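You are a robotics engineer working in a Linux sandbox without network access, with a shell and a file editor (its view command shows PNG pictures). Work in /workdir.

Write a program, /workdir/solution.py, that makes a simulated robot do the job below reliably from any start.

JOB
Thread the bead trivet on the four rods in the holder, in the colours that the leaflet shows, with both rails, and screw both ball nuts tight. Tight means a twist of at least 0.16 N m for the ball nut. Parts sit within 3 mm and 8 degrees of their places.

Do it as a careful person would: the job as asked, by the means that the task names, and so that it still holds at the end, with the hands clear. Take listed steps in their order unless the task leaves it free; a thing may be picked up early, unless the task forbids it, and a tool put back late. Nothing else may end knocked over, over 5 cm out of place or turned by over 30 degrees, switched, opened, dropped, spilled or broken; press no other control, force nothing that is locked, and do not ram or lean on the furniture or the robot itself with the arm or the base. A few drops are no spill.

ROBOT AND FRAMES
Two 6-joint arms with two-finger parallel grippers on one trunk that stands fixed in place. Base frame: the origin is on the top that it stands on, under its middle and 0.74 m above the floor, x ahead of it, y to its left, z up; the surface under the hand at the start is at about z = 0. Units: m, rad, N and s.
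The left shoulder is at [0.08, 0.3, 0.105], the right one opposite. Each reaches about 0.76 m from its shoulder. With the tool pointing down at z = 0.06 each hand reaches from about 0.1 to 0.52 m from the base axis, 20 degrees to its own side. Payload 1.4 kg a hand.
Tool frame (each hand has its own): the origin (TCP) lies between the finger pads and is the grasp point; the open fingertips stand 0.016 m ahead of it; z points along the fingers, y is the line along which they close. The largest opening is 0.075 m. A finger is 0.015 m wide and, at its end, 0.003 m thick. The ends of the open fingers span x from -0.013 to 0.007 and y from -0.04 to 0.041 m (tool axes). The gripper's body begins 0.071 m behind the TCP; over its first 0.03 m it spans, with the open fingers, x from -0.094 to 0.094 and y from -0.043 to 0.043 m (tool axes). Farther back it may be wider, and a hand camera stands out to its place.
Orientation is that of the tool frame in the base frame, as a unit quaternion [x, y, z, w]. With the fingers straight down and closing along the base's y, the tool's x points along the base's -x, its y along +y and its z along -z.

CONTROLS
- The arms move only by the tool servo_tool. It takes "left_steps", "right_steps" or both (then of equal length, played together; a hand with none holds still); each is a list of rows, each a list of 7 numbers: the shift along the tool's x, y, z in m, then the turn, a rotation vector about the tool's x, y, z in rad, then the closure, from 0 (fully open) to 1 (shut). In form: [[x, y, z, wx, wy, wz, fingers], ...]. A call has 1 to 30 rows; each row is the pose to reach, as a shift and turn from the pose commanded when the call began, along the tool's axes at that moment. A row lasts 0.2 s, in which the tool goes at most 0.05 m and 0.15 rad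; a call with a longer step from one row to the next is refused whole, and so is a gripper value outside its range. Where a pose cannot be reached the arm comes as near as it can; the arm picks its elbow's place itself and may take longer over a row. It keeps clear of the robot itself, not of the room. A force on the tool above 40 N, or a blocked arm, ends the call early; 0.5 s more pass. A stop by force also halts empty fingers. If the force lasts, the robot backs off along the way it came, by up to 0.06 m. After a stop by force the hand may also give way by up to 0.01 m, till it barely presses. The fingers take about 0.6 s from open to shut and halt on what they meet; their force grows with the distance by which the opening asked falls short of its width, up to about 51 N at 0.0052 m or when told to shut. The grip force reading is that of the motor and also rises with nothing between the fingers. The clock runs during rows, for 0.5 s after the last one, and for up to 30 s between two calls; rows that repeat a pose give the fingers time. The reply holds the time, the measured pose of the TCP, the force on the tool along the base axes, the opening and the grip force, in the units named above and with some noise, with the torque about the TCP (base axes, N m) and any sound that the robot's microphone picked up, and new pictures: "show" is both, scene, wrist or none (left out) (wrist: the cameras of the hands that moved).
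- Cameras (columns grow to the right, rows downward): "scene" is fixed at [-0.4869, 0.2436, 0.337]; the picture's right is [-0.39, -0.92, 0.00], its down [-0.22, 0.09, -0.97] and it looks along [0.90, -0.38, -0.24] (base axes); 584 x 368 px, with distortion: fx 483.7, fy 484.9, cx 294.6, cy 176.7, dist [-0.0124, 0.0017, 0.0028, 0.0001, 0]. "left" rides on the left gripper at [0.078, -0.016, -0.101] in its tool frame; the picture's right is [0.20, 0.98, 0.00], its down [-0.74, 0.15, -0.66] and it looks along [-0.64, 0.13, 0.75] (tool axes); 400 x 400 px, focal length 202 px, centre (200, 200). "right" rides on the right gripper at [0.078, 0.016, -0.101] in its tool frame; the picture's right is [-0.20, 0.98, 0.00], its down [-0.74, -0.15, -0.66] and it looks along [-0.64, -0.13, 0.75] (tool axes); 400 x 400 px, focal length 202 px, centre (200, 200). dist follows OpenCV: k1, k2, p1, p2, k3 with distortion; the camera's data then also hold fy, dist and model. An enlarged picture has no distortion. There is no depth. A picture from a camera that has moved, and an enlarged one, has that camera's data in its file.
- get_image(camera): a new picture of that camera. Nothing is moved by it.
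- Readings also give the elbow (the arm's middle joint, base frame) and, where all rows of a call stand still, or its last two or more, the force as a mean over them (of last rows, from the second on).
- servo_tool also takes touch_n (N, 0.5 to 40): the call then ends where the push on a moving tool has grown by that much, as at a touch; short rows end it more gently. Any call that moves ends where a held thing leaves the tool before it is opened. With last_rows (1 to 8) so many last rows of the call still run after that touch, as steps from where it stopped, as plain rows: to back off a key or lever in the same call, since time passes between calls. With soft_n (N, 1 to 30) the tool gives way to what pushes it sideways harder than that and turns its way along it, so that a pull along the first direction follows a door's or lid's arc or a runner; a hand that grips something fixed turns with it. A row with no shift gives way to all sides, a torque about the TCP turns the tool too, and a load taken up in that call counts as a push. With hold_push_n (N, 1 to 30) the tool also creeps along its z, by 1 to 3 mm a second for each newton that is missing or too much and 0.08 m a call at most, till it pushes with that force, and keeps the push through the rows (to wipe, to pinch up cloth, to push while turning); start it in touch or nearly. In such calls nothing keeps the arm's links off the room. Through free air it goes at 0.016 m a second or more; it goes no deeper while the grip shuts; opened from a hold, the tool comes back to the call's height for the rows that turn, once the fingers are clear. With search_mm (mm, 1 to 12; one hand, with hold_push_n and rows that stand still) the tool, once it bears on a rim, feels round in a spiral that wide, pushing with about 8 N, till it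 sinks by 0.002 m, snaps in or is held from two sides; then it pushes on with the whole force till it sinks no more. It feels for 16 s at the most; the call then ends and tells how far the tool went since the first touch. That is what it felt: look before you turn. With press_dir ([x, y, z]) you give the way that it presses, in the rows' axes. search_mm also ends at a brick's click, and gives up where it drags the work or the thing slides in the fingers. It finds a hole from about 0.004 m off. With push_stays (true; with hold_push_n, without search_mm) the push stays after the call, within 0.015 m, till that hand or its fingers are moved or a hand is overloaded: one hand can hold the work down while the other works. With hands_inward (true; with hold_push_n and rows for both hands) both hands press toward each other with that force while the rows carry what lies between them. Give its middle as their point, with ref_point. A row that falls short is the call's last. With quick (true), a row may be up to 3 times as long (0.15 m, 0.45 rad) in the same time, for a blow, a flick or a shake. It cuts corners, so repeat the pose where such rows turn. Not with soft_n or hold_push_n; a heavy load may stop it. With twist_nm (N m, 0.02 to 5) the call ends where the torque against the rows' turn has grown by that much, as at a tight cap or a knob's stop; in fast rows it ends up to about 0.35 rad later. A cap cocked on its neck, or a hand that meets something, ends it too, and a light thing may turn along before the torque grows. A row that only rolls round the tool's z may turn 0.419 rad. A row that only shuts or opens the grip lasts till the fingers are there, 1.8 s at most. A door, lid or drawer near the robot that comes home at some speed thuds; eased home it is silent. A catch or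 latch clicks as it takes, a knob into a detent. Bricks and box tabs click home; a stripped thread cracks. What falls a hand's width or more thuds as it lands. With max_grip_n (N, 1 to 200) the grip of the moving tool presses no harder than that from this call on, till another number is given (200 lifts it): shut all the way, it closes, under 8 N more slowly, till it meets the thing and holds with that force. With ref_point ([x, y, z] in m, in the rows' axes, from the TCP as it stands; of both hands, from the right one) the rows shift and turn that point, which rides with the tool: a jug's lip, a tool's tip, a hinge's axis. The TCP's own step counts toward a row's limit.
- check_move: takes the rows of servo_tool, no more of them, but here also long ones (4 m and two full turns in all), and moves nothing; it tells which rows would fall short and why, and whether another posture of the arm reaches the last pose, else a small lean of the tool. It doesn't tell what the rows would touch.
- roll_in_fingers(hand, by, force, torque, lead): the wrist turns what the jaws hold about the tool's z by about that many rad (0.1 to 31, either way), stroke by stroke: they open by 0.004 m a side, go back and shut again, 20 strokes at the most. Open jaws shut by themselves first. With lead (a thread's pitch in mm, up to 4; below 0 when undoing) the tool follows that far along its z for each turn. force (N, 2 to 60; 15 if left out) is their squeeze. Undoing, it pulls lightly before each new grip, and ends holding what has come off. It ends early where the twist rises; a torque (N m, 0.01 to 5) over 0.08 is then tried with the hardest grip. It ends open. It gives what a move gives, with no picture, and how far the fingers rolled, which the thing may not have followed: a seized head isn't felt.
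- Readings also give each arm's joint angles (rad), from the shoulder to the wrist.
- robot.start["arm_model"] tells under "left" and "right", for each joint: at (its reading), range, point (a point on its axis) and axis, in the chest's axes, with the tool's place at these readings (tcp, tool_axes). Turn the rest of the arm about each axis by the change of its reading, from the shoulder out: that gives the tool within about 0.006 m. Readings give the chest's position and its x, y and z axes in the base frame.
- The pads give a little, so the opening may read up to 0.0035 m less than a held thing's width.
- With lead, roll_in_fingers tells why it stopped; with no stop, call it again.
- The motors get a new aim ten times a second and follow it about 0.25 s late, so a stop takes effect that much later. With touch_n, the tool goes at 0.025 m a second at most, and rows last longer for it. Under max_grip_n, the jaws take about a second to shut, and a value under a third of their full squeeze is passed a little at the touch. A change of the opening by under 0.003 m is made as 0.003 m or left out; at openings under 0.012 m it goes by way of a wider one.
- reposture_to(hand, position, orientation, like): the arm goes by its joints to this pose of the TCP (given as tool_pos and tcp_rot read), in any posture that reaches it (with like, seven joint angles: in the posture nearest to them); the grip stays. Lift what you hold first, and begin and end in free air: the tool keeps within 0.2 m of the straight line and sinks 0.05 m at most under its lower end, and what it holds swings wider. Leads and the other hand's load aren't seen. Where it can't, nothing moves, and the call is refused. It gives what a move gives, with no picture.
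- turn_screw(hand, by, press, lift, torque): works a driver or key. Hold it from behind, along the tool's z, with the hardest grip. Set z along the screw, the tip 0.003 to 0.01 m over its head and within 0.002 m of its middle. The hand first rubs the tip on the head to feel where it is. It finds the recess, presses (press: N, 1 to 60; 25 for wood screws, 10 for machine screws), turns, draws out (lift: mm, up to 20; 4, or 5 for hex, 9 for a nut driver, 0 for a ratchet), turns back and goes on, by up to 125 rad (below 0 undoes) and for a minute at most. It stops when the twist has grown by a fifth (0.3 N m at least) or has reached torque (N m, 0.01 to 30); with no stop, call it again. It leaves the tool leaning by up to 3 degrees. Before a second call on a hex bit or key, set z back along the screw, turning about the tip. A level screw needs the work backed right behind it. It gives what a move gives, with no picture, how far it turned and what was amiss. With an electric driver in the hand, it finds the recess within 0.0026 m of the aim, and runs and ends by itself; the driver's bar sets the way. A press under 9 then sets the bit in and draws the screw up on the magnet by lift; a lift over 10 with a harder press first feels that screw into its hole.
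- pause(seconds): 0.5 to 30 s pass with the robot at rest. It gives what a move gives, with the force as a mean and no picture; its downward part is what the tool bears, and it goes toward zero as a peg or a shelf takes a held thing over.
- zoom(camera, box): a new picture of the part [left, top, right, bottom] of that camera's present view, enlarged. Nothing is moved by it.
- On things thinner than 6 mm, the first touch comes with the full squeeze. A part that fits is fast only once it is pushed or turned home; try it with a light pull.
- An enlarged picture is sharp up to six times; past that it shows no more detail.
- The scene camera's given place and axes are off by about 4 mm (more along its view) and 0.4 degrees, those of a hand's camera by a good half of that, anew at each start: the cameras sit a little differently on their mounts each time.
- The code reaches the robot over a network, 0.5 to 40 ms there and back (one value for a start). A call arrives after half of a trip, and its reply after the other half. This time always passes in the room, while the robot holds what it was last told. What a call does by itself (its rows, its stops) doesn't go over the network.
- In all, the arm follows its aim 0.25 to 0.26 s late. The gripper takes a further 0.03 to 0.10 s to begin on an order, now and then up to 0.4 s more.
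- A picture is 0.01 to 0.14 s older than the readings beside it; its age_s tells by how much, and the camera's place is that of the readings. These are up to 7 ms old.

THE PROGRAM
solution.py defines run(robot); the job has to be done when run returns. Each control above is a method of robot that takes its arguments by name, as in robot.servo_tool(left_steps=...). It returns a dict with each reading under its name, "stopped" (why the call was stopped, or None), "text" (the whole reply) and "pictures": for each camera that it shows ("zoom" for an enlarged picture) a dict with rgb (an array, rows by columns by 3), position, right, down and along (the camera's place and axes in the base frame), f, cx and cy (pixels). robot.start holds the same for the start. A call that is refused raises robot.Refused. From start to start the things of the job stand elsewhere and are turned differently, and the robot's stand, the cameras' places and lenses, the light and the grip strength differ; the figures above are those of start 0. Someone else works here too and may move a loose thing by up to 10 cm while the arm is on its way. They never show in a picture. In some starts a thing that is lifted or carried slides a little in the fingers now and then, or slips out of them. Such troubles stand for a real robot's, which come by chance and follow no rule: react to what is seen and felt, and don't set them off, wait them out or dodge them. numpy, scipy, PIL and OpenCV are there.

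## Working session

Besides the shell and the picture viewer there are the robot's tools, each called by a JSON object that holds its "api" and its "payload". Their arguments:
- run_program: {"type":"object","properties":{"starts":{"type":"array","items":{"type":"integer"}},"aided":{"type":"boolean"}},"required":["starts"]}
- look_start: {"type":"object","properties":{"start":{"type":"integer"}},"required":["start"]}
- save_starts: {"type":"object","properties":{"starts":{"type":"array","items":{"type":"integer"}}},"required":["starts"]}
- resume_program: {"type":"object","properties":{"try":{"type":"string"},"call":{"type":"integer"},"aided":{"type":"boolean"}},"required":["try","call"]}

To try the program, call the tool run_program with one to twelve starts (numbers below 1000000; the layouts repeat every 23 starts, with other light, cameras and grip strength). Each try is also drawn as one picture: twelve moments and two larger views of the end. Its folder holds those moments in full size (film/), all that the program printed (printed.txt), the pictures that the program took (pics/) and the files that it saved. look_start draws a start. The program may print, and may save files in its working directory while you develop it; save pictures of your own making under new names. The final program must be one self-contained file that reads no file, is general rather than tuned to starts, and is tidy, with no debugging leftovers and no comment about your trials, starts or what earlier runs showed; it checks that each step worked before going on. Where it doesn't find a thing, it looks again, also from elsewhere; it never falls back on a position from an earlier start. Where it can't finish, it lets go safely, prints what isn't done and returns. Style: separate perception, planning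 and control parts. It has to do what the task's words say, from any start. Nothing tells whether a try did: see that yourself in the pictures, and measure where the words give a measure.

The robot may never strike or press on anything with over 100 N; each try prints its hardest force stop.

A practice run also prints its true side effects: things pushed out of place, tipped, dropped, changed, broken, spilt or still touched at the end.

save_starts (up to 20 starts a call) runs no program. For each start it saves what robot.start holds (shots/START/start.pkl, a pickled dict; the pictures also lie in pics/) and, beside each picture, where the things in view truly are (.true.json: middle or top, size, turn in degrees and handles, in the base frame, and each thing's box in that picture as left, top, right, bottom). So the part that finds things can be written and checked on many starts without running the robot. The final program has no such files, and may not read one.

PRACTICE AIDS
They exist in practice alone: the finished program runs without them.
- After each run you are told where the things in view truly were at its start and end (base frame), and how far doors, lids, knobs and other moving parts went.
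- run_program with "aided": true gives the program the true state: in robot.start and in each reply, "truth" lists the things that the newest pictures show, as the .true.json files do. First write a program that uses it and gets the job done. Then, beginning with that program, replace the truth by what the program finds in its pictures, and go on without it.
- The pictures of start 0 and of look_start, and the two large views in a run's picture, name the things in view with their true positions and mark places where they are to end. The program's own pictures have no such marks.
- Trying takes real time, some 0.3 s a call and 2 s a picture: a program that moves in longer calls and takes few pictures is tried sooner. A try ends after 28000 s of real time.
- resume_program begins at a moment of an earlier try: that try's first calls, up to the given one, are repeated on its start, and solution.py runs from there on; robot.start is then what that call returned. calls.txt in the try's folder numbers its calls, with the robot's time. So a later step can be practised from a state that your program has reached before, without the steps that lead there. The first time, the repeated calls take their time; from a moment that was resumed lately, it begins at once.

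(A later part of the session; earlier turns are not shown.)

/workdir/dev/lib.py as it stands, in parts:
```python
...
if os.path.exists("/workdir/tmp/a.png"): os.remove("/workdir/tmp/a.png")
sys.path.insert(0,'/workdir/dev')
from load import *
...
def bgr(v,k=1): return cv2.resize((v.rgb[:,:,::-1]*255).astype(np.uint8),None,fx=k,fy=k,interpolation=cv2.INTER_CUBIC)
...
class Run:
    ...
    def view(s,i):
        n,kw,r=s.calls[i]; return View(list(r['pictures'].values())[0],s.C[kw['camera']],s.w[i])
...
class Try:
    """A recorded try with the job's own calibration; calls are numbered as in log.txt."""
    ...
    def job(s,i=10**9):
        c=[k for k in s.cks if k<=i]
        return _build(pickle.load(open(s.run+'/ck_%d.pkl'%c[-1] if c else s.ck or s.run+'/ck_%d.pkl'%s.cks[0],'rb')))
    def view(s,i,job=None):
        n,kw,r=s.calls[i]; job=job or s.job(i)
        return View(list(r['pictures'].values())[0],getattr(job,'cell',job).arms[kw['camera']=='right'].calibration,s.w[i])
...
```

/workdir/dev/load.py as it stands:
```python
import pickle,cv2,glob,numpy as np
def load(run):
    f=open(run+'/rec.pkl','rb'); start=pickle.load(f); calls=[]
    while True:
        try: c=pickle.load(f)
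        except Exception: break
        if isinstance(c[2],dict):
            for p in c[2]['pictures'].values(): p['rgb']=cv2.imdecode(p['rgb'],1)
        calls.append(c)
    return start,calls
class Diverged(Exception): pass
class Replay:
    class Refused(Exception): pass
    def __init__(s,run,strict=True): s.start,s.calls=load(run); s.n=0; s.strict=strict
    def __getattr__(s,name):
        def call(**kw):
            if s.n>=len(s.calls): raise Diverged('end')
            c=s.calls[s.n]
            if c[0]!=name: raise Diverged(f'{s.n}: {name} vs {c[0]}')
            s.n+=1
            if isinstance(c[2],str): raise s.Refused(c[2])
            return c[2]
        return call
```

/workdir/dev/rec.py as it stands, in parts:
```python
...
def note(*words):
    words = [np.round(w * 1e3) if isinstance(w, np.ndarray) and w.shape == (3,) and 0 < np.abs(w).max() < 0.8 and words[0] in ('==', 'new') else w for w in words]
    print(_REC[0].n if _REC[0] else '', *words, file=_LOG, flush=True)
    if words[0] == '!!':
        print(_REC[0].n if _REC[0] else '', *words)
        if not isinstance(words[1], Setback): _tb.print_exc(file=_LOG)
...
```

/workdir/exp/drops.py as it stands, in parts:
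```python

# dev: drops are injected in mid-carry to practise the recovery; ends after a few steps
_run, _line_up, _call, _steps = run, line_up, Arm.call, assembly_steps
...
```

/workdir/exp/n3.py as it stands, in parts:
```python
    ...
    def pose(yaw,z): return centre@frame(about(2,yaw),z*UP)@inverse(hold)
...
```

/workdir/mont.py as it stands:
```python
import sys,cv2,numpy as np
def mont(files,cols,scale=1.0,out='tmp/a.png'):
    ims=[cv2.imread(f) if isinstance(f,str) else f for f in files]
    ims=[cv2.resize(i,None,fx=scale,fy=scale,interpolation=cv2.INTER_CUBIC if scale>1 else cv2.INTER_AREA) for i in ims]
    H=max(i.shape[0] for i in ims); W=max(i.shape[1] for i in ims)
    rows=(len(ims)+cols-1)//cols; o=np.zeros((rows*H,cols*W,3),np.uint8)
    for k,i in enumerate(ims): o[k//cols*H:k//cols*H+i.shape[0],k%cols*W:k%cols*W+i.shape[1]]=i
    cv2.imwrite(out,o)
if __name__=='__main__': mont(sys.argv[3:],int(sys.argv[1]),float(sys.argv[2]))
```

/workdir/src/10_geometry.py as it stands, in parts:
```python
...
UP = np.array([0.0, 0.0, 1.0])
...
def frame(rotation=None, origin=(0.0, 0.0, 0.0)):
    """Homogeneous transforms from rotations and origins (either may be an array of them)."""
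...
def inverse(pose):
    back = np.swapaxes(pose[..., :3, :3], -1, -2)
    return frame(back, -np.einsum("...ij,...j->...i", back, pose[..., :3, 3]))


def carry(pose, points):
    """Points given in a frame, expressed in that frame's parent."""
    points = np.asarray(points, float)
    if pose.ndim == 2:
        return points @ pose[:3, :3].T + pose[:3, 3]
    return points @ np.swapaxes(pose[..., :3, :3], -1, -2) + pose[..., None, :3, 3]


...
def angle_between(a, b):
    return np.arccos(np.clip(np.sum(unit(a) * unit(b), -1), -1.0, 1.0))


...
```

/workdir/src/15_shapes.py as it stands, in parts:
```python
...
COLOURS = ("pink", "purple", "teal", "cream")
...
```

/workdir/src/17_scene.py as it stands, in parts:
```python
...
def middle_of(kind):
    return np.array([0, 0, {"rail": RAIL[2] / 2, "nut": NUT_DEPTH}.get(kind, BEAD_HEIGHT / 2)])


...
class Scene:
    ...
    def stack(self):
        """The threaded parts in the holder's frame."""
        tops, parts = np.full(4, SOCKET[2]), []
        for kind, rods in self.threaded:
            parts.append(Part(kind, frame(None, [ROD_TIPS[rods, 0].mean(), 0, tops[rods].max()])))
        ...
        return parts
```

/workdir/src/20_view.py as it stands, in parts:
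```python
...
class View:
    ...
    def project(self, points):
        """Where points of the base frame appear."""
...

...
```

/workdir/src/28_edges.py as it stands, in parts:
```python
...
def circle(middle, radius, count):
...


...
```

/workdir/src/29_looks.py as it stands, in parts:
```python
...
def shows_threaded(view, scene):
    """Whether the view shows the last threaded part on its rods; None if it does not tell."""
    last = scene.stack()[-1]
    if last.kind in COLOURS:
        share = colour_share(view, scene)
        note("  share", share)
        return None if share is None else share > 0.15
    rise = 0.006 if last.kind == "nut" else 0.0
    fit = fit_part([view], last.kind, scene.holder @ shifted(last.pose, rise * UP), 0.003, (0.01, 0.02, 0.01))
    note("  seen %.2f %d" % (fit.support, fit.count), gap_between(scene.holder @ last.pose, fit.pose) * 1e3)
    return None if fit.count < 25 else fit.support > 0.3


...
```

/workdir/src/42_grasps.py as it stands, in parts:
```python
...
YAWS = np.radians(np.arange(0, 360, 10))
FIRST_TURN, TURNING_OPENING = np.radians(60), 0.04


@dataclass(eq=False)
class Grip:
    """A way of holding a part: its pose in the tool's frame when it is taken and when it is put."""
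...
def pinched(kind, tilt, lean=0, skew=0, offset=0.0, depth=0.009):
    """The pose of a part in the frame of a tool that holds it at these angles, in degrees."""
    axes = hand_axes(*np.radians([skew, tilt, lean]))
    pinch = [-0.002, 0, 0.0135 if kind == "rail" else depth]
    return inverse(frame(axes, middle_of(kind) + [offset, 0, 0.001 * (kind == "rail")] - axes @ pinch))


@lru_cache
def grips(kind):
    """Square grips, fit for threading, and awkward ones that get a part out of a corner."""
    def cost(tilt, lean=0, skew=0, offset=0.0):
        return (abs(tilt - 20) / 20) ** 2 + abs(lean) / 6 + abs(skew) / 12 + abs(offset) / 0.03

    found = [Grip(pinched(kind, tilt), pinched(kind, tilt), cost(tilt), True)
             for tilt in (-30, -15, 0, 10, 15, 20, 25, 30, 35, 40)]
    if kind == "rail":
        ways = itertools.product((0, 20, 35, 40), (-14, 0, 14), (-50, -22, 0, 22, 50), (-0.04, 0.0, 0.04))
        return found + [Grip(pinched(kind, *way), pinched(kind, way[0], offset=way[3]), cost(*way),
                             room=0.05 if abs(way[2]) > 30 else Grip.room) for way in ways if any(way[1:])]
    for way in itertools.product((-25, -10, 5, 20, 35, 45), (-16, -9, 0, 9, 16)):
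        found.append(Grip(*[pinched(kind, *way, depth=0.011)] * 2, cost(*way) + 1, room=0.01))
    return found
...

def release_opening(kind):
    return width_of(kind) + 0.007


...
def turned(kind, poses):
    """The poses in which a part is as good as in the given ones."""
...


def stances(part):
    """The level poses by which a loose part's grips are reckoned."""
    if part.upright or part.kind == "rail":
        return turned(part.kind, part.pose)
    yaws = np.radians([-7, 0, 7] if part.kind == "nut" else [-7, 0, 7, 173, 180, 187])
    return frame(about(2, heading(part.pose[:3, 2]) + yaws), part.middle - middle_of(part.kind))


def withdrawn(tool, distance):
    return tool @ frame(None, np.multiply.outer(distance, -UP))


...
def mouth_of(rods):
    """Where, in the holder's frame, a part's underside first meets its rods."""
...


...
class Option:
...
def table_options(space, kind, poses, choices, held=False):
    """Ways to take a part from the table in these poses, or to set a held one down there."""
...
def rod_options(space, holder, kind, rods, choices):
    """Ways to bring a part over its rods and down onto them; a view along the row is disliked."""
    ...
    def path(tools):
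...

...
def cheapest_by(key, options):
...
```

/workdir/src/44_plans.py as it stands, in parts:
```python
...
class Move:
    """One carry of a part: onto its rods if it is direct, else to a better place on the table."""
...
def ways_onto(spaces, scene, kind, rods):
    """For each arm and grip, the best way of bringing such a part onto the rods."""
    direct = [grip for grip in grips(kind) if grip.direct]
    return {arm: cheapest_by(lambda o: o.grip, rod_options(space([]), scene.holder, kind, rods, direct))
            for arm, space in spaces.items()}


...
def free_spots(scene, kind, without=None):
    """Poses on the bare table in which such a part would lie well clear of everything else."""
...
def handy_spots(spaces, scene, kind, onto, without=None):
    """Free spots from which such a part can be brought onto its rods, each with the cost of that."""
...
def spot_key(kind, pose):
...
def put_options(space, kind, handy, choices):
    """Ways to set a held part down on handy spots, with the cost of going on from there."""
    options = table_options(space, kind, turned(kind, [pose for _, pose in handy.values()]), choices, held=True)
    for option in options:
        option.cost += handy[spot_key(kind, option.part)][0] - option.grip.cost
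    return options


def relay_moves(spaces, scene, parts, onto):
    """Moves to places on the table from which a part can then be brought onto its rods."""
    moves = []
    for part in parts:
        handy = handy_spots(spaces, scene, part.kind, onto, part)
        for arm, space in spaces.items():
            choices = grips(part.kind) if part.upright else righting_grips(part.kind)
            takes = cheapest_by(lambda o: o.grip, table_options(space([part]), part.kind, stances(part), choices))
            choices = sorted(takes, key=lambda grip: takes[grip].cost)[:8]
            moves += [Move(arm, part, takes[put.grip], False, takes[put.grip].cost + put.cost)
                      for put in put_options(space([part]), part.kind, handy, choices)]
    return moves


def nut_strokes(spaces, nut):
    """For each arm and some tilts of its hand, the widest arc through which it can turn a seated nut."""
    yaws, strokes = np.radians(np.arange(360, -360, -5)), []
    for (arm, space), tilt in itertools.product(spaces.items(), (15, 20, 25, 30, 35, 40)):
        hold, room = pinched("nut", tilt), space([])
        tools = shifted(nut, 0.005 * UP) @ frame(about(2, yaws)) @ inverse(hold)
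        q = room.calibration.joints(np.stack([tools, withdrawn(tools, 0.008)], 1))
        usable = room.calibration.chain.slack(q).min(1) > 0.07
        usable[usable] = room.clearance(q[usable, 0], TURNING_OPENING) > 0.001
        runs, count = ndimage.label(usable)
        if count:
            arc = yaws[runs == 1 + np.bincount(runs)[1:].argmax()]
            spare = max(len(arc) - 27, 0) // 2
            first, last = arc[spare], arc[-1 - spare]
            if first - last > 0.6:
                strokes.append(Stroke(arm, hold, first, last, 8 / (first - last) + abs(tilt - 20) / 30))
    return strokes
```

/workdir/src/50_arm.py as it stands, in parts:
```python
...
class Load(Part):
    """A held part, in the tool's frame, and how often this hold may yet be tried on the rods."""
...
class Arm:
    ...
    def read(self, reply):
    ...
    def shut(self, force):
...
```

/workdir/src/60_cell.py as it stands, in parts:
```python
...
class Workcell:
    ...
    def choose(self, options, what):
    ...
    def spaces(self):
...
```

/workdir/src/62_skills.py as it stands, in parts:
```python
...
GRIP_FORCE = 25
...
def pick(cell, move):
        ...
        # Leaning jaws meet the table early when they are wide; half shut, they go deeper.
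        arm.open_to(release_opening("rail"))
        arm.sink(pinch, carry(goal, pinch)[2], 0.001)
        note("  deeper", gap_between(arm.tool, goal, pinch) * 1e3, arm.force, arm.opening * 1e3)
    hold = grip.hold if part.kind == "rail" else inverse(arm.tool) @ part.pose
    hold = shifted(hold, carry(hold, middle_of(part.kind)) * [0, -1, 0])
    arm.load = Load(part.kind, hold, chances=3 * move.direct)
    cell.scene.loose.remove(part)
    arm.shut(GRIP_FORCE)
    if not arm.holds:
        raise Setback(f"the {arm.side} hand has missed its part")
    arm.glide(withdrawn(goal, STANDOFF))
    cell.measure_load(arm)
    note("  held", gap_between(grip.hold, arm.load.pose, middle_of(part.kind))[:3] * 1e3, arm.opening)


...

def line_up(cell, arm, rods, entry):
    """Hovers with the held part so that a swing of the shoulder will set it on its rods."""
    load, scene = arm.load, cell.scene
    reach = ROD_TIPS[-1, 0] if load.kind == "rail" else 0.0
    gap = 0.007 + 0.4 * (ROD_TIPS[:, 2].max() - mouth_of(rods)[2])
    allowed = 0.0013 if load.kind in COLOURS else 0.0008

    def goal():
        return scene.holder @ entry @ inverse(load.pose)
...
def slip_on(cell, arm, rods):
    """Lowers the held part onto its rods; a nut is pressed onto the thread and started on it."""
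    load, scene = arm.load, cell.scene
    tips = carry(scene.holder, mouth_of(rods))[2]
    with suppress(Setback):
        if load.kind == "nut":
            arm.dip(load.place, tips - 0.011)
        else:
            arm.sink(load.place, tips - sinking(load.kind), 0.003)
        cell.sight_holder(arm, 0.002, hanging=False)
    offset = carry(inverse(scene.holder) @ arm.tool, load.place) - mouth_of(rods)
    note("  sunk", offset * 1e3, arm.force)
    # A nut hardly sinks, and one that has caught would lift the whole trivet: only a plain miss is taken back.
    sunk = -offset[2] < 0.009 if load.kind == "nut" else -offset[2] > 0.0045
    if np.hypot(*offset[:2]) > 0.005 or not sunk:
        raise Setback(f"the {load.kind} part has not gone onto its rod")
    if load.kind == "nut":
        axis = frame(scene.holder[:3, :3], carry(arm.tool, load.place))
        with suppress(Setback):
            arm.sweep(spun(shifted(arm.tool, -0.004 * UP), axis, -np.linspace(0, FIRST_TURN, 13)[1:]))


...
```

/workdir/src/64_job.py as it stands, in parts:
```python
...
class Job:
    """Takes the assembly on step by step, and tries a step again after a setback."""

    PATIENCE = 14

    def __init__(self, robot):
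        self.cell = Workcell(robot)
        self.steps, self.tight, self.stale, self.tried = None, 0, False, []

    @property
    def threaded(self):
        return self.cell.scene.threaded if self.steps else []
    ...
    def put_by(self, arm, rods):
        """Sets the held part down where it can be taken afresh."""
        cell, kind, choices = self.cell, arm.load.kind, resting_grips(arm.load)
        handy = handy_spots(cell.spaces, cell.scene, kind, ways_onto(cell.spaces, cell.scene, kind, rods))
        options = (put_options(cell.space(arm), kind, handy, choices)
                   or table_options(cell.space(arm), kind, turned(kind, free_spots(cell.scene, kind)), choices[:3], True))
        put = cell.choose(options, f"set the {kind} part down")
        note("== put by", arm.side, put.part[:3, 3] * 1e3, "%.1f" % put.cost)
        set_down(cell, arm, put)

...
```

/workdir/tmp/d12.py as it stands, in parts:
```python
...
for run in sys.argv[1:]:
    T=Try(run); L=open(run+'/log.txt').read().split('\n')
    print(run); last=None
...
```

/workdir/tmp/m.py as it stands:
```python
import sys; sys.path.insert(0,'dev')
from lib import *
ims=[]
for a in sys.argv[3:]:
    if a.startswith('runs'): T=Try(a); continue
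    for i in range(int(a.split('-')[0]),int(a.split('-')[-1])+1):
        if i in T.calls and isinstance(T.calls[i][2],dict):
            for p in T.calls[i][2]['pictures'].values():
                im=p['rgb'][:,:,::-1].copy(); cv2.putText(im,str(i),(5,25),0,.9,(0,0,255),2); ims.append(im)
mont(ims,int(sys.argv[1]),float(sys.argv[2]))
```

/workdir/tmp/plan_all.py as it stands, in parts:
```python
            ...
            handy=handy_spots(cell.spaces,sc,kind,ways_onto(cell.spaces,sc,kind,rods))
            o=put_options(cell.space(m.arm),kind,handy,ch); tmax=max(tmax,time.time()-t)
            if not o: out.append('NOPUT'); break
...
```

```bash
cd /workdir && grep -h share runs/02[3-5]*/log.txt | awk '{print $3}' | sort -n | awk '{printf "%.2f ", $1}' | fold -w 200; echo; grep -H share runs/026*/log.txt | sed 's/runs.026_//;s/.log.txt//' | tr '\n' ';'; cat > tmp/d14.py <<'E'
import sys; sys.path.insert(0,'/workdir/dev')
from lib import *
import re
ims=[]
for run in sorted(glob.glob('runs/026_*')):
    T=Try(run); L=open(run+'/log.txt').read().split('\n'); prev=False
    for l in L:
        if 'injected' in l: prev=True
        if 'share' in l and prev:
            prev=False; i=int(l.split()[0]); job=T.job(i-1); sc=job.cell.scene; v=T.view(i,job)
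            sc.threaded.append(job.steps[len(sc.threaded)]); bead=sc.stack()[-1]
            im=bgr(v); c=v.project(carry(sc.holder,bead.middle)); r=.0125*v.focal/np.linalg.norm(v.pose[:3,3]-carry(sc.holder,bead.middle))
            cv2.circle(im,tuple(c.astype(int)),int(r),(0,255,255),1); cv2.putText(im,'%s %d %s %s'%(run[-2:],i,bead.kind,l.split()[-1][:4]),(5,25),0,.8,(0,0,255),2); ims.append(im)
mont(ims,6,.65)
E
python3 tmp/d14.py
```

```text
0.81 0.82 0.84 0.85 0.85 0.87 0.87 0.87 0.88 0.88 0.88 0.88 0.89 0.90 0.90 0.90 0.90 0.91 0.91 0.91 0.91 0.91 0.91 0.92 0.92 0.92 0.92 0.92 0.92 0.92 0.92 0.93 0.93 0.93 0.93 0.93 0.93 0.94 0.94 0.94 
0.94 0.94 0.94 0.94 0.95 0.95 0.95 0.95 0.95 0.95 0.95 0.95 0.95 0.95 0.95 0.95 0.95 0.95 0.96 0.96 0.96 0.96 0.96 0.96 0.96 0.96 0.96 0.96 0.97 0.97 0.97 0.97 0.97 0.97 0.97 0.97 0.97 0.97 0.97 0.98 
0.98 0.98 0.98 0.98 0.98 0.98 0.98 0.98 0.98 0.98 0.98 0.99 0.99 0.99 0.99 0.99 0.99 0.99 0.99 0.99 0.99 0.99 0.99 0.99 0.99 0.99 0.99 0.99 1.00 1.00 1.00 1.00 1.00 1.00 1.00 1.00 1.00 1.00 1.00 1.00 
1.00 1.00 1.00 1.00 1.00 1.00 1.00 1.00 1.00 1.00 1.00 1.00 1.00 1.00 1.00 1.00 1.00 1.00 1.00 1.00 1.00 1.00 1.00 1.00 1.00 1.00 1.00 1.00 1.00 1.00 1.00 1.00 1.00 1.00 1.00 1.00 1.00 1.00 1.00 1.00 
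1.00 1.00 1.00 1.00 1.00 1.00 1.00 1.00 1.00 1.00 1.00 1.00 1.00 1.00 1.00 1.00 1.00 1.00 1.00 1.00 1.00 1.00 1.00 1.00 1.00 1.00 1.00 1.00 1.00 1.00 1.00 1.00 1.00 1.00 1.00 1.00 1.00 1.00 1.00 1.00 
1.00 1.00 1.00 1.00 1.00 1.00 1.00 1.00 1.00 1.00 1.00 1.00 1.00 1.00 1.00 1.00 1.00 1.00 1.00 1.00 1.00 1.00 1.00 1.00 1.00 1.00 1.00 1.00 1.00 1.00 1.00 1.00 1.00 1.00 1.00 1.00 1.00 1.00 
start25:65   share 0.0;start25:135   share 0.9620253164556962;start25:158   share 0.0;start25:244   share 1.0;start25:263   share 0.0;start25:333   share 0.9454545454545454;start25:352   share 0.0;start25:454   share 1.0;start25:478   share 0.18292682926829268;start25:498   share 0.39622641509433965;start30:67   share 0.0;start30:142   share 1.0;start30:161   share 0.0;start30:240   share 1.0;start30:260   share 0.0;start30:331   share 1.0;start30:356   share None;start30:423   share 1.0;start30:442   share 0.0;start30:516   share 1.0;start34:101   share None;start34:171   share 1.0;start34:189   share 0.0;start34:256   share 0.873015873015873;start34:275   share 0.0;start34:344   share 0.8148148148148148;start34:366   share 0.0;start34:436   share 0.8518518518518519;start34:455   share None;start34:524   share 1.0;start40:64   share 0.0;start40:136   share 1.0;start40:155   share 0.0;start40:230   share 1.0;start40:247   share 0.0;start40:325   share 0.8507462686567164;start40:347   share 0.0;start40:414   share 1.0;start40:433   share None;start40:504   share 1.0;start40:523   share 0.2;
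```

View /workdir/tmp/a.png

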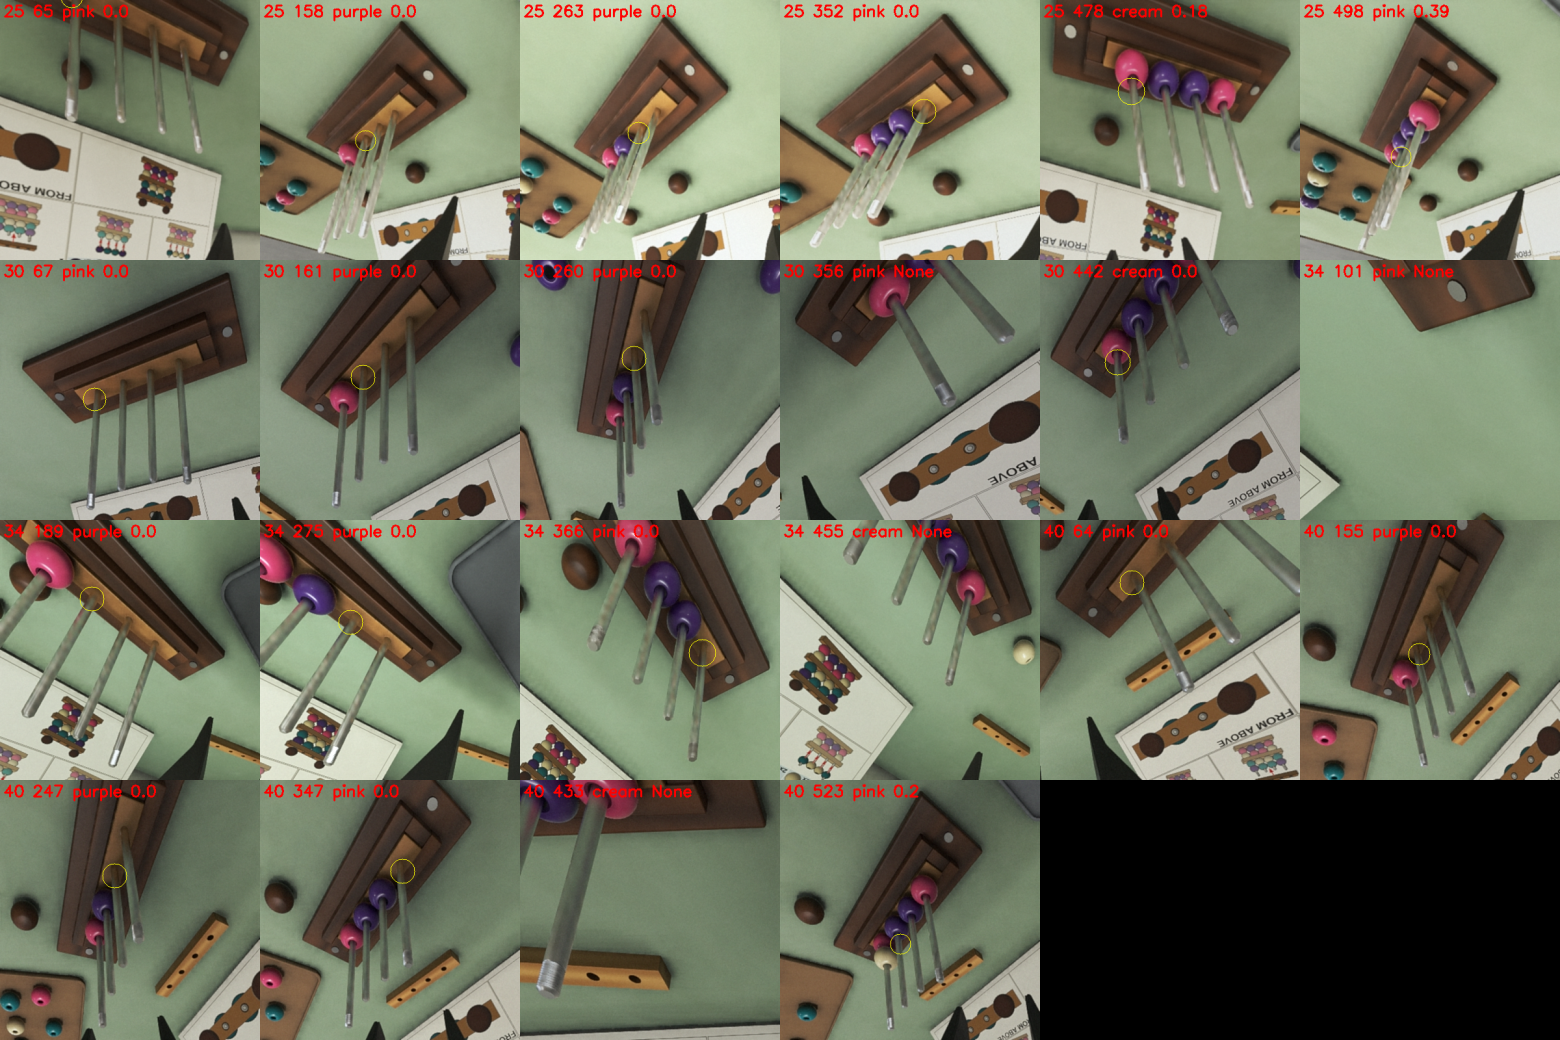

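```bash
cd /workdir && awk '$1>=524' runs/026_start34/log.txt | grep -v "holder sup" | cut -c1-170; echo; awk '$1>=516 && $1<=602' runs/026_start30/log.txt | cut -c1-400; echo;  awk '$1>=390 && $1<=455' runs/026_start25/log.txt | grep -v "holder sup"| cut -c1-170
```

```text
524   share 1.0
524 checkpoint
524 == pink [1] left [399. 435.   4.] True 1.3
527   part sup 0.71 n 72 moved [ 3.1  1.7 -2.9  0.   0.   0. ]
527   stands 48
527 !! the pink part lies another way up
527 == pink [1] left [195. -35.   4.] True 1.3
530   part sup 0.89 n 72 moved [-1.3  1.2  1.2  0.   0.   0. ]
530   stands 73
530 !! the pink part lies another way up
530 == pink [1] right [204. -32.  13.] False 2.2
534   part sup 0.74 n 72 moved [-0.  -0.1 -0.7  0.   0.   0. ]
534   stands 5
541   part sup 0.78 n 72 moved [ 0.6 -0.   0.7  0.   0.   0. ]
541   at [-0.3  0.7 -0.  -0.1  5.7  2.2] elbow 1.75
543   down [-0.2  1.1  0.8  0.4  2.1  3.5] [-0.2 -0.4  0.4]
547   part sup 0.76 n 38 moved [ 0.5 -0.4  0.2  0.   0.   0. ]
547   axis 9.7 [-9.2 -2.6 56.5]
547   held [ 0.4 -0.3 -0.9] 0.0232
547 == put by right [300. -30.   0.] 1.4
549   part sup 0.87 n 38 moved [-0.6 -0.5  0.9  0.   0.   0. ]
549   axis 4.9 [-4.9 -0.6 57.1]
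552   set [  0.6   1.7  -2.4  16.5 -17.5   3.8] [-1.5 -1.1  5.9]
554 == pink [1] left [300. -30.   0.] True 1.3
558   part sup 0.78 n 72 moved [-1.1  1.1  0.6  0.   0.   0. ]
558   stands 102
558 !! the pink part lies another way up
558 == pink [1] right [302. -18.  18.] False 2.3
562   part sup 0.93 n 72 moved [ 1.2  2.2 -1.6  0.   0.   0. ]
562   stands 4
566   part sup 0.85 n 72 moved [ 0.2 -0.3  0.5  0.   0.   0. ]
566   at [-0.4 -0.3 -0.  -3.9  5.5  0.8] elbow 2.35
567   down [-0.7 -0.2 -0.6 -6.2  7.2  1.4] [-0.2 -0.4  0.5]
571   part sup 0.97 n 38 moved [-0.2 -0.6 -0.4  0.   0.   0. ]
571   axis 3.4 [-1.6 -3.  57.2]
571   held [ 1.5 -0.   0.1] 0.0236
571 == put by right [240. -60.   0.] 1.4
573   part sup 1.00 n 38 moved [ 0.2  0.2 -0.3  0.   0.   0. ]
573   axis 2.7 [-2.2 -1.6 57.2]
575   set [  0.5   0.9  -2.3  13.4 -12.5   2.9] [-0.8 -1.5  4.9]
577 == pink [1] left [240. -60.   0.] True 1.3
581   part sup 0.74 n 72 moved [-0.6  2.2  1.7  0.   0.   0. ]
581   stands 51
581 !! the pink part lies another way up
581 == pink [1] right [239. -49.  10.] False 3.9
585   part sup 0.97 n 72 moved [ 1.6  1.3 -1.2  0.   0.   0. ]
585   stands 22
585 !! the pink part lies another way up
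585 == pink [1] left [243. -48.  11.] False 3.7
589   part sup 0.76 n 72 moved [-0.1 -0.1 -0.9  0.   0.   0. ]
589   stands 8
593   part sup 0.79 n 72 moved [-0.2 -0.3  1.2  0.   0.   0. ]
593   at [-0.1 -0.4 -0.   2.2  2.2  1.2] elbow 1.86
594   down [ 0.3  0.2 -0.9  4.8  3.8  2.4] [-0.7 -0.2  1. ]
598   part sup 0.71 n 38 moved [-0.6 -0.4  0.4  0.   0.   0. ]
598   axis 3.4 [-2.1  2.7 57.2]
598   held [-0.   0.2  0.6] 0.0234
598 == put by left [300. 510.   0.] 1.4
600   part sup 0.84 n 38 moved [-0.3 -0.5  0.6  0.   0.   0. ]
600   axis 3.7 [-1.9  3.2 57.2]
602   set [  1.4   1.   -2.4  11.7 -12.7   4.3] [-1.6 -1.7  5.4]
604 == pink [1] left [300. 510.   0.] True 1.3
607   part sup 0.92 n 72 moved [ 1.5  0.5 -1.4  0.   0.   0. ]
607   stands 102
607 !! the pink part lies another way up
607 == pink [1] left [315. 513.  16.] False 2.1
610   part sup 0.94 n 72 moved [ 1.3  1.3 -1.2  0.   0.   0. ]
610   stands 2
617   part sup 0.92 n 72 moved [-0.3  0.3 -0.2  0.   0.   0. ]
617   at [-0.6  0.7 -0.  -4.  -0.4  0.5] elbow 2.54
618   down [-0.3  1.   0.8 -2.2 -2.6  0.5] [-2.4 -1.2  3.1]
622   part sup 1.00 n 38 moved [-0.3 -0.  -0.2  0.   0.   0. ]
622   axis 1.7 [-1.5  1.  57.3]
622   held [-0.5  0.2 -0.4] 0.0236
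622 == put by left [300. -30.   0.] 1.4
624   part sup 1.00 n 38 moved [-0.   0.1  0.   0.   0.   0. ]
624   axis 2.8 [-2.8 -0.1 57.2]
626   set [  1.   -1.6  -4.2  -6.1 -10.2   1.3] [-0.3  1.6  3.6]
628 == pink [1] right [300. -30.   0.] False 1.5
632   part sup 0.75 n 72 moved [ 1.1  1.1 -1.4  0.   0.   0. ]
632   stands 75
632 !! the pink part lies another way up

516   holder sup 0.90 n 302 doubt 0.15 moved [-0.5  0.5  0.7  0.7 -3.3 -0.4]
516   share 1.0
516 checkpoint
516 == pink [1] right [ 443. -323.    4.] True 1.7
519   part sup 0.92 n 72 moved [-1.3 -1.   0.8  0.   0.   0. ]
519   stands 44
519 !! the pink part lies another way up
519 !! no way was found to take a pink part
557 stock [('rail', 287, 140), ('rail', 600, -287), ('nut', 310, -214), ('nut', 183, -103), ('pink', 444, -321), ('pink', 110, -298), ('purple', 297, -121), ('purple', 374, 32), ('teal', 368, -345), ('teal', 418, -352), ('teal', 456, -405), ('teal', 530, -391), ('cream', 130, 138), ('cream', 413, -377), ('cream', 269, -389)]
557 == pink [1] right [ 444. -321.    4.] True 3.5
560   part sup 0.81 n 72 moved [-0.7 -0.1  0.4  0.   0.   0. ]
560   stands 45
560 !! the pink part lies another way up
560 !! no way was found to take a pink part
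598 stock [('rail', 601, -282), ('rail', 279, 136), ('nut', 307, -215), ('nut', 182, -105), ('pink', 444, -323), ('pink', 111, -293), ('purple', 372, 32), ('purple', 297, -120), ('teal', 370, -343), ('teal', 421, -350), ('teal', 458, -403), ('teal', 531, -388), ('cream', 130, 138), ('cream', 414, -374), ('cream', 269, -388)]
598 == pink [1] right [ 444. -323.    4.] False 5.9
601   part sup 0.97 n 72 moved [-0.9 -0.8  1.   0.   0.   0. ]
601   stands 44
601 !! the pink part lies another way up
601 !! no way was found to take a pink part

392   part sup 0.99 n 72 moved [ 2.5 -0.1 -3.2  0.   0.   0. ]
392   stands 2
396   part sup 0.99 n 72 moved [-0.  -1.4 -0.1  0.   0.   0. ]
396   at [ 1.  -0.9 -0.1  6.1  1.3  4.7] elbow 2.32
398   down [ 1.6 -1.2  0.4  3.3 -5.4  3.6] [ 0.3 -0.1  0.2]
402   part sup 0.93 n 41 moved [ 1.7 -0.3 -1.3  0.   0.   0. ]
402   axis 4.4 [ 2.5 -3.7 57.1]
402   held [-2.7 -0.3  2.2] 0.0241
407   part sup 0.98 n 43 moved [ 0.1  0.2 -0.1  0.   0.   0. ]
407   axis 4.2 [ 1.4 -4.  57.1]
411   aimed [ 0.6  0.4 -0.  -3.1 -2.3 -2.8]
412   part sup 1.00 n 43 moved [-0. -0.  0.  0.  0.  0.]
412   axis 3.5 [ 1.2 -3.2 57.2]
413   miss [ 0.1  0.9 -0.  -3.  -2.9 -1.1]
415   part sup 1.00 n 43 moved [ 0.  0. -0.  0.  0.  0.]
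416   sunk [-0.5  0.1 -1.5] [-1.8 -2.3  5.3]
417 !! the pink part has not gone onto its rod
424   part sup 1.00 n 43 moved [-0.  -0.1  0.   0.   0.   0. ]
424   axis 4.3 [ 1.7 -3.9 57.1]
428   aimed [ 0.4  0.4 -0.  -0.6 -1.9 -3.5]
429   part sup 0.98 n 43 moved [-0. -0. -0.  0.  0.  0.]
429   axis 3.6 [ 1.3 -3.4 57.2]
430   miss [-0.1  0.7 -0.  -0.4 -2.9 -3.7]
432   part sup 0.95 n 43 moved [ 0.  0. -0.  0.  0.  0.]
433   sunk [-0.   0.  -1.6] [-2.  -1.5  5.9]
434 !! the pink part has not gone onto its rod
441   part sup 0.98 n 43 moved [-0. -0.  0.  0.  0.  0.]
441   axis 4.7 [ 1.7 -4.4 57.1]
445   aimed [-0.1 -0.4 -0.   1.2  1.2 -1. ]
446   part sup 1.00 n 43 moved [ 0. -0. -0.  0.  0.  0.]
446   axis 3.7 [ 1.7 -3.3 57.2]
447   miss [-0.3 -0.2 -0.   0.9  1.4 -0.6]
450   part sup 1.00 n 43 moved [ 0.  0. -0.  0.  0.  0.]
451   sunk [  1.4  -2.  -17.6] [-0.8 -0.1  0.6]
454   share 1.0
454 checkpoint
454 == cream [0] right [291. 184.   4.] True 1.0
```

```bash
cd /workdir && python3 tmp/m.py 6 0.65 runs/026_start34 525-633; ls -la tmp/a.png
```

```text
-rw-r--r-- 1 agent agent 2964096 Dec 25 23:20 tmp/a.png
```

View /workdir/tmp/a.png

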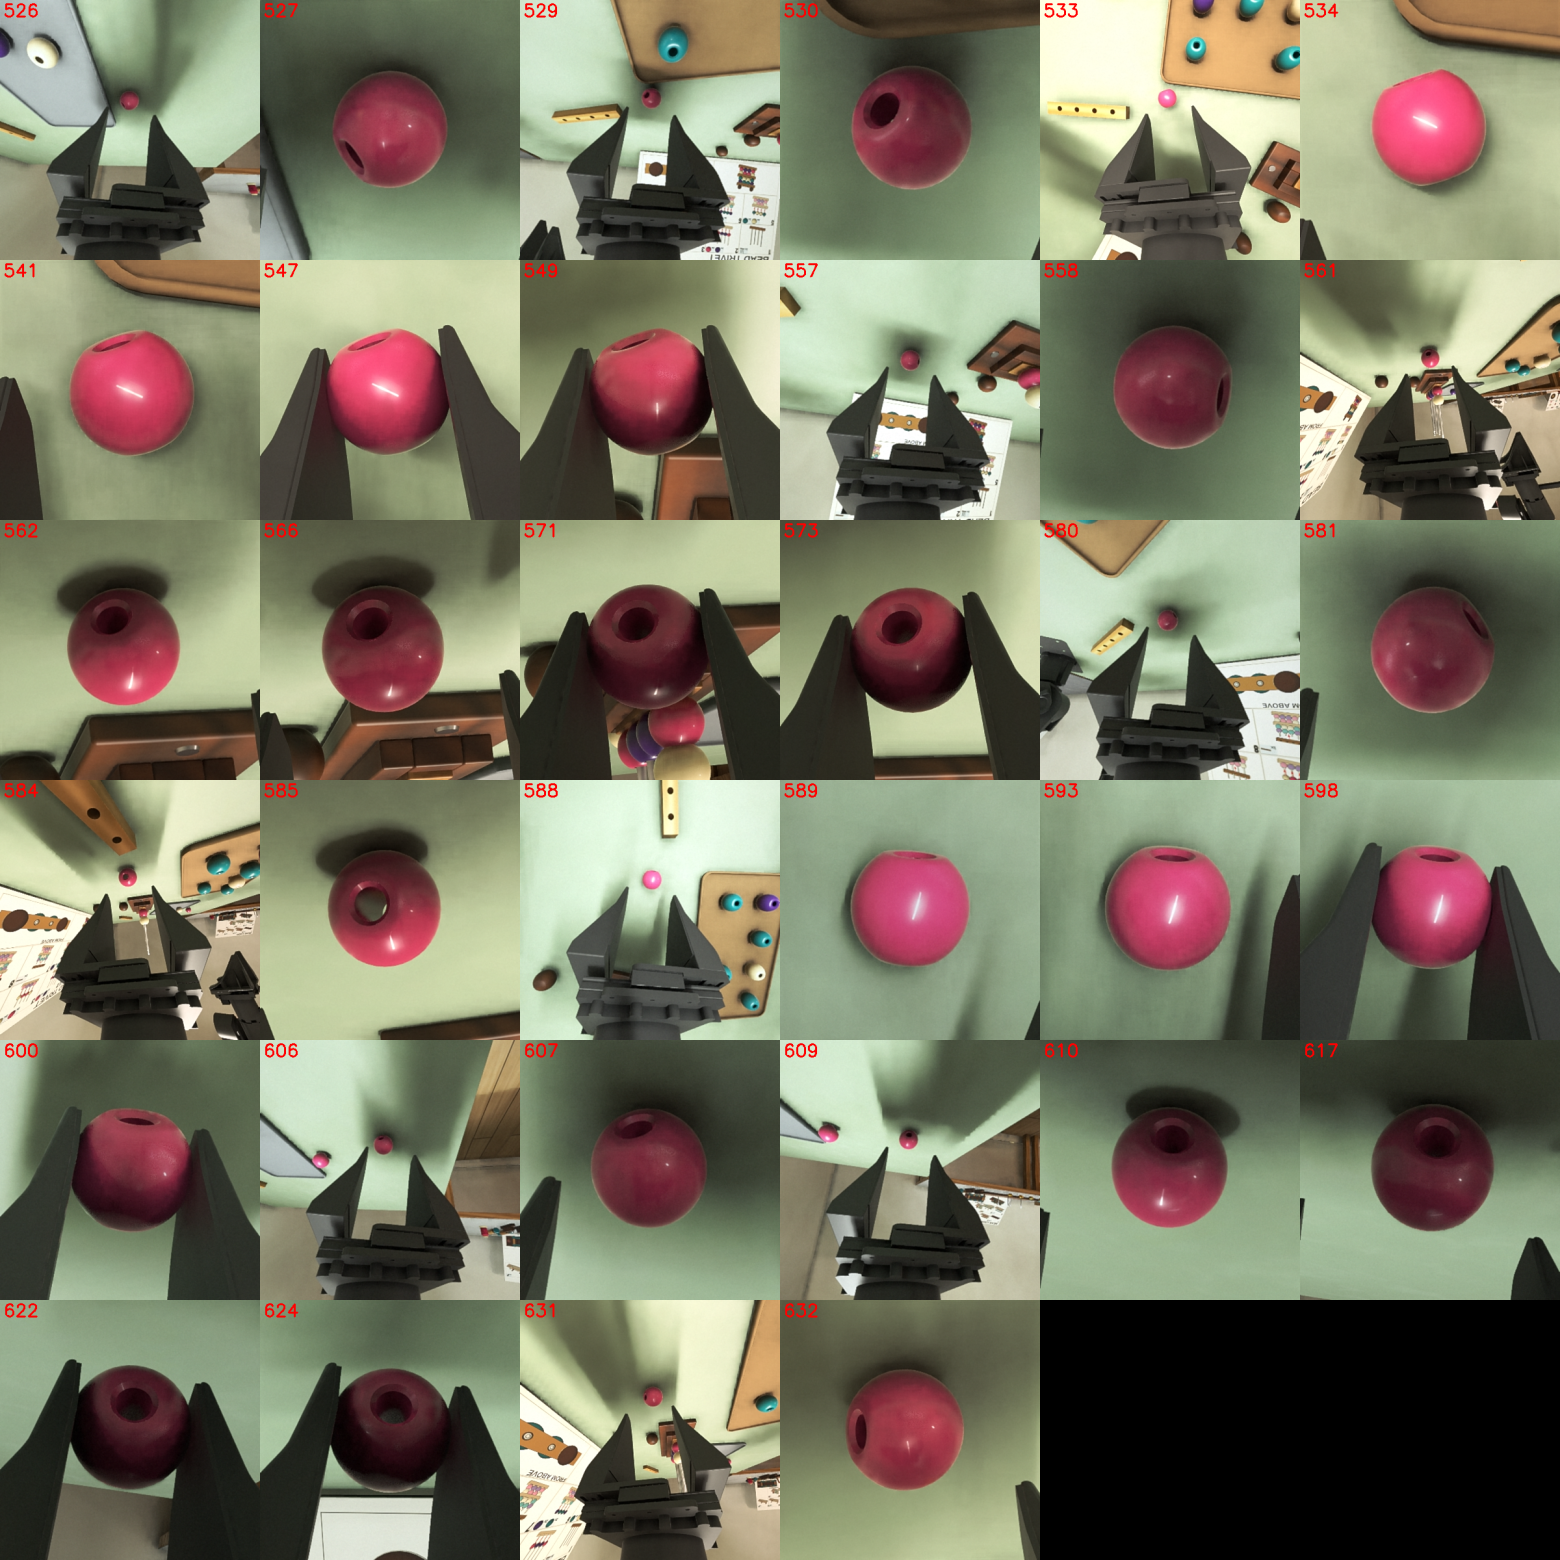

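```bash
cd /workdir && python3 - <<'E'
def sub(f,a,b):
    s=open(f).read(); assert s.count(a)==1,(f,a,s.count(a)); open(f,'w').write(s.replace(a,b))
s=open('src/42_grasps.py').read()
a=s.index('@lru_cache\ndef righting_grips'); b=s.index('def release_opening')
s=s[:a]+'''@lru_cache
def resting_grips(kind, offset=0.0):
    """Square grips by which a part is put down, however it lies in the fingers."""
    return [Grip(*[pinched(kind, tilt, offset=offset)] * 2, room=0.03) for tilt in range(-35, 46, 5)]


def slant_cost(kind, hold, grips_down):
    """For a part that is held so, how much its slant is disliked when it is put down by each of these grips."""
    cosines = np.array([grip.hold[:3, 2] for grip in grips_down]) @ hold[:3, 2]
    slants = np.arccos(np.clip(np.abs(cosines) if kind in COLOURS else cosines, -1.0, 1.0))
    return 50 * slants if kind == "rail" else 10 * slants + 4 * (slants > 0.4)


'''+s[b:]
a=s.index('def stances'); b=s.index('def withdrawn')
s=s[:a]+'''def stances(part):
    """The level poses by which a loose part's grips are reckoned."""
    return turned(part.kind, part.pose if part.kind == "rail" else frame(None, part.middle - middle_of(part.kind)))


'''+s[b:]
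open('src/42_grasps.py','w').write(s)

sub('src/44_plans.py','''        option.cost += handy[spot_key(kind, option.part)][0] - option.grip.cost
''','''        option.cost += handy[spot_key(kind, option.part)][0]
''')
s=open('src/44_plans.py').read()
a=s.index('def relay_moves'); b=s.index('def nut_strokes')
s=s[:a]+'''def way_down(part, take):
    """The grip by which a part that is taken so stands best afterwards, and the cost of both."""
    if part.upright:
        return take.grip, take.cost - take.grip.cost
    choices = resting_grips(part.kind)
    costs = slant_cost(part.kind, inverse(take.tool) @ part.pose, choices)
    return choices[costs.argmin()], take.cost + costs.min()


def relay_moves(spaces, scene, parts, onto):
    """Moves to places on the table from which a part can then be brought onto its rods."""
    moves = []
    for part in parts:
        handy = handy_spots(spaces, scene, part.kind, onto, part)
        for arm, space in spaces.items():
            takes = {}
            for take in table_options(space([part]), part.kind, stances(part), grips(part.kind)):
                grip, cost = way_down(part, take)
                if grip not in takes or cost < takes[grip][0]:
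                    takes[grip] = cost, take
            choices = sorted(takes, key=lambda grip: takes[grip][0] + grip.cost)[:8]
            moves += [Move(arm, part, takes[put.grip][1], False, takes[put.grip][0] + put.cost)
                      for put in put_options(space([part]), part.kind, handy, choices)]
    return moves


def ways_down(space, scene, load, handy):
    """Ways to set a held part down as upright as may be: on handy spots, else on any free one."""
    offset = round(carry(inverse(load.pose), 0.0135 * UP)[0], 2) if load.kind == "rail" else 0.0
    choices = resting_grips(load.kind, offset)
    costs = dict(zip(choices, slant_cost(load.kind, load.pose, choices)))
    choices = sorted(choices, key=costs.get)[:6]
    options = (put_options(space, load.kind, handy, choices)
               or table_options(space, load.kind, turned(load.kind, free_spots(scene, load.kind)), choices, True))
    for option in options:
        option.cost += costs[option.grip]
    return options


'''+s[b:]
open('src/44_plans.py','w').write(s)
sub('src/64_job.py','''        cell, kind, choices = self.cell, arm.load.kind, resting_grips(arm.load)
''','''        cell, kind = self.cell, arm.load.kind
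''')
sub('src/64_job.py','''        options = (put_options(cell.space(arm), kind, handy, choices)
                   or table_options(cell.space(arm), kind, turned(kind, free_spots(cell.scene, kind)), choices[:3], True))
        put = cell.choose(options, f"set the {kind} part down")
        note("== put by", arm.side, put.part[:3, 3] * 1e3, "%.1f" % put.cost)
''','''        put = cell.choose(ways_down(cell.space(arm), cell.scene, arm.load, handy), f"set the {kind} part down")
        note("== put by", arm.side, put.part[:3, 3] * 1e3, "%.1f" % put.cost, "slant %.0f" % np.degrees(angle_between(put.grip.hold[:3, 2], arm.load.pose[:3, 2])))
''')
sub('src/64_job.py','PATIENCE = 14','PATIENCE = 20')
sub('src/29_looks.py','share > 0.15','share > 0.55')
sub('src/62_skills.py','''        arm.shut(GRIP_FORCE)
        if arm.holds:
            raise
    there''','''        arm.shut(GRIP_FORCE)
        if arm.holds or np.hypot(*off_rods(cell, arm, rods)[:2]) > 0.01:
            raise
    there''')
sub('src/62_skills.py','''    offset = carry(inverse(scene.holder) @ arm.tool, load.place) - mouth_of(rods)
''','''    offset = off_rods(cell, arm, rods)
''')
sub('src/62_skills.py','''def line_up(cell, arm, rods, entry):''','''def off_rods(cell, arm, rods):
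    """Where the held part's underside is from the tips of its rods, in the holder's axes."""
    return carry(inverse(cell.scene.holder) @ arm.tool, arm.load.place) - mouth_of(rods)


def line_up(cell, arm, rods, entry):''')
E
grep -n "cheapest_by\|righting\|resting_grips" src/* tmp/plan_all.py
```

```text
src/42_grasps.py:48:def resting_grips(kind, offset=0.0):
src/42_grasps.py:149:def cheapest_by(key, options):
src/44_plans.py:49:    return {arm: cheapest_by(lambda o: o.grip, rod_options(space([]), scene.holder, kind, rods, direct))
src/44_plans.py:101:    choices = resting_grips(part.kind)
src/44_plans.py:126:    choices = resting_grips(load.kind, offset)
tmp/plan_all.py:18:            ch=resting_grips(Load(kind,m.take.grip.hold))
```

```bash
cd /workdir && grep -h "stands" runs/02[3-5]*/log.txt | awk '{print $3}' | sort -n | uniq -c | tr '\n' ' '; echo; grep -h "stands" runs/026*/log.txt | awk '{print $3}' | sort -n | tr '\n' ' '; python3 - <<'E'
def sub(f,a,b):
    s=open(f).read(); assert s.count(a)==1,(f,a,s.count(a)); open(f,'w').write(s.replace(a,b))
s=open('src/42_grasps.py').read()
a=s.index('def slant_cost'); b=s.index('def release_opening')
s=s[:a]+'''def resting_costs(kind, hold):
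    """The grips by which a part that is held so may be put down, each with the cost of its slant then."""
    choices = resting_grips(kind, round(carry(inverse(hold), RAIL_PINCH)[0], 2) if kind == "rail" else 0.0)
    cosines = np.array([grip.hold[:3, 2] for grip in choices]) @ hold[:3, 2]
    slants = np.arccos(np.clip(np.abs(cosines) if kind in COLOURS else cosines, -1.0, 1.0))
    return dict(zip(choices, 50 * slants if kind == "rail" else 10 * slants + 4 * (slants > 0.4)))


'''+s[b:]
s=s[:s.index('\n\ndef cheapest_by')]
s=s.replace('''    pinch = [-0.002, 0, 0.0135 if kind == "rail" else depth]
''','''    pinch = RAIL_PINCH if kind == "rail" else [-0.002, 0, depth]
''').replace('''FIRST_TURN, TURNING_OPENING = np.radians(60), 0.04
''','''FIRST_TURN, TURNING_OPENING = np.radians(60), 0.04
RAIL_PINCH = np.array([-0.002, 0.0, 0.0135])
''')
open('src/42_grasps.py','w').write(s)
s=open('src/44_plans.py').read()
a=s.index('def way_down'); b=s.index('def nut_strokes')
s=s[:a]+'''def relay_moves(spaces, scene, parts, onto):
    """Moves to places on the table from which a part, set upright, can then be brought onto its rods."""
    moves = []
    for part in parts:
        kind, handy = part.kind, handy_spots(spaces, scene, part.kind, onto, part)
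        for arm, space in spaces.items():
            takes = {}
            for take in table_options(space([part]), kind, stances(part), grips(kind)):
                costs = resting_costs(kind, take.grip.hold if kind == "rail" else inverse(take.tool) @ part.pose)
                grip = min(costs, key=costs.get)
                take.cost += costs[grip]
                takes[grip] = min(take, takes.get(grip, take), key=lambda option: option.cost)
            choices = sorted(takes, key=lambda grip: takes[grip].cost)[:8]
            moves += [Move(arm, part, takes[put.grip], False, takes[put.grip].cost + put.cost)
                      for put in put_options(space([part]), kind, handy, choices)]
    return moves


def ways_down(space, scene, load, handy):
    """Ways to set a held part down as upright as may be: on handy spots, else on any free one."""
    costs = resting_costs(load.kind, load.pose)
    choices = sorted(costs, key=costs.get)[:6]
    options = (put_options(space, load.kind, handy, choices)
               or table_options(space, load.kind, turned(load.kind, free_spots(scene, load.kind)), choices, True))
    for option in options:
        option.cost += costs[option.grip]
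    return options


'''+s[b:]
open('src/44_plans.py','w').write(s)
sub('src/44_plans.py','''    direct = [grip for grip in grips(kind) if grip.direct]
    return {arm: cheapest_by(lambda o: o.grip, rod_options(space([]), scene.holder, kind, rods, direct))
            for arm, space in spaces.items()}
''','''    direct, ways = [grip for grip in grips(kind) if grip.direct], {}
    for arm, space in spaces.items():
        options = rod_options(space([]), scene.holder, kind, rods, direct)
        ways[arm] = {option.grip: option for option in sorted(options, key=lambda option: -option.cost)}
    return ways
''')
sub('tmp/plan_all.py','''            ch=resting_grips(Load(kind,m.take.grip.hold))
''','')
sub('tmp/plan_all.py','o=put_options(cell.space(m.arm),kind,handy,ch)','o=ways_down(cell.space(m.arm),sc,Load(kind,m.take.grip.hold),handy)')
E
tail -c 200 src/42_grasps.py | cat -A | tail -4
```

```text
     27 0     117 1      84 2      22 3       2 4       1 5       1 6       1 7       2 8       1 11       1 13       1 16       1 46       4 176 
0 0 0 1 1 1 1 1 1 1 1 1 1 1 1 1 1 1 1 1 1 1 1 1 1 1 2 2 2 2 2 2 2 2 2 2 2 2 2 2 2 2 3 4 5 8 22 44 44 44 44 44 44 44 45 48 48 51 73 73 74 75 75 80 102 102 106 107 107 l(space.clearance, opening=release_opening(kind)), 0.002 * (kind != "nut"), 0.007)$
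    for option in options:$
        option.cost += 0.8 * (option.tool[:3, 1] @ holder[:3, 1]) ** 4$
    return options$
```

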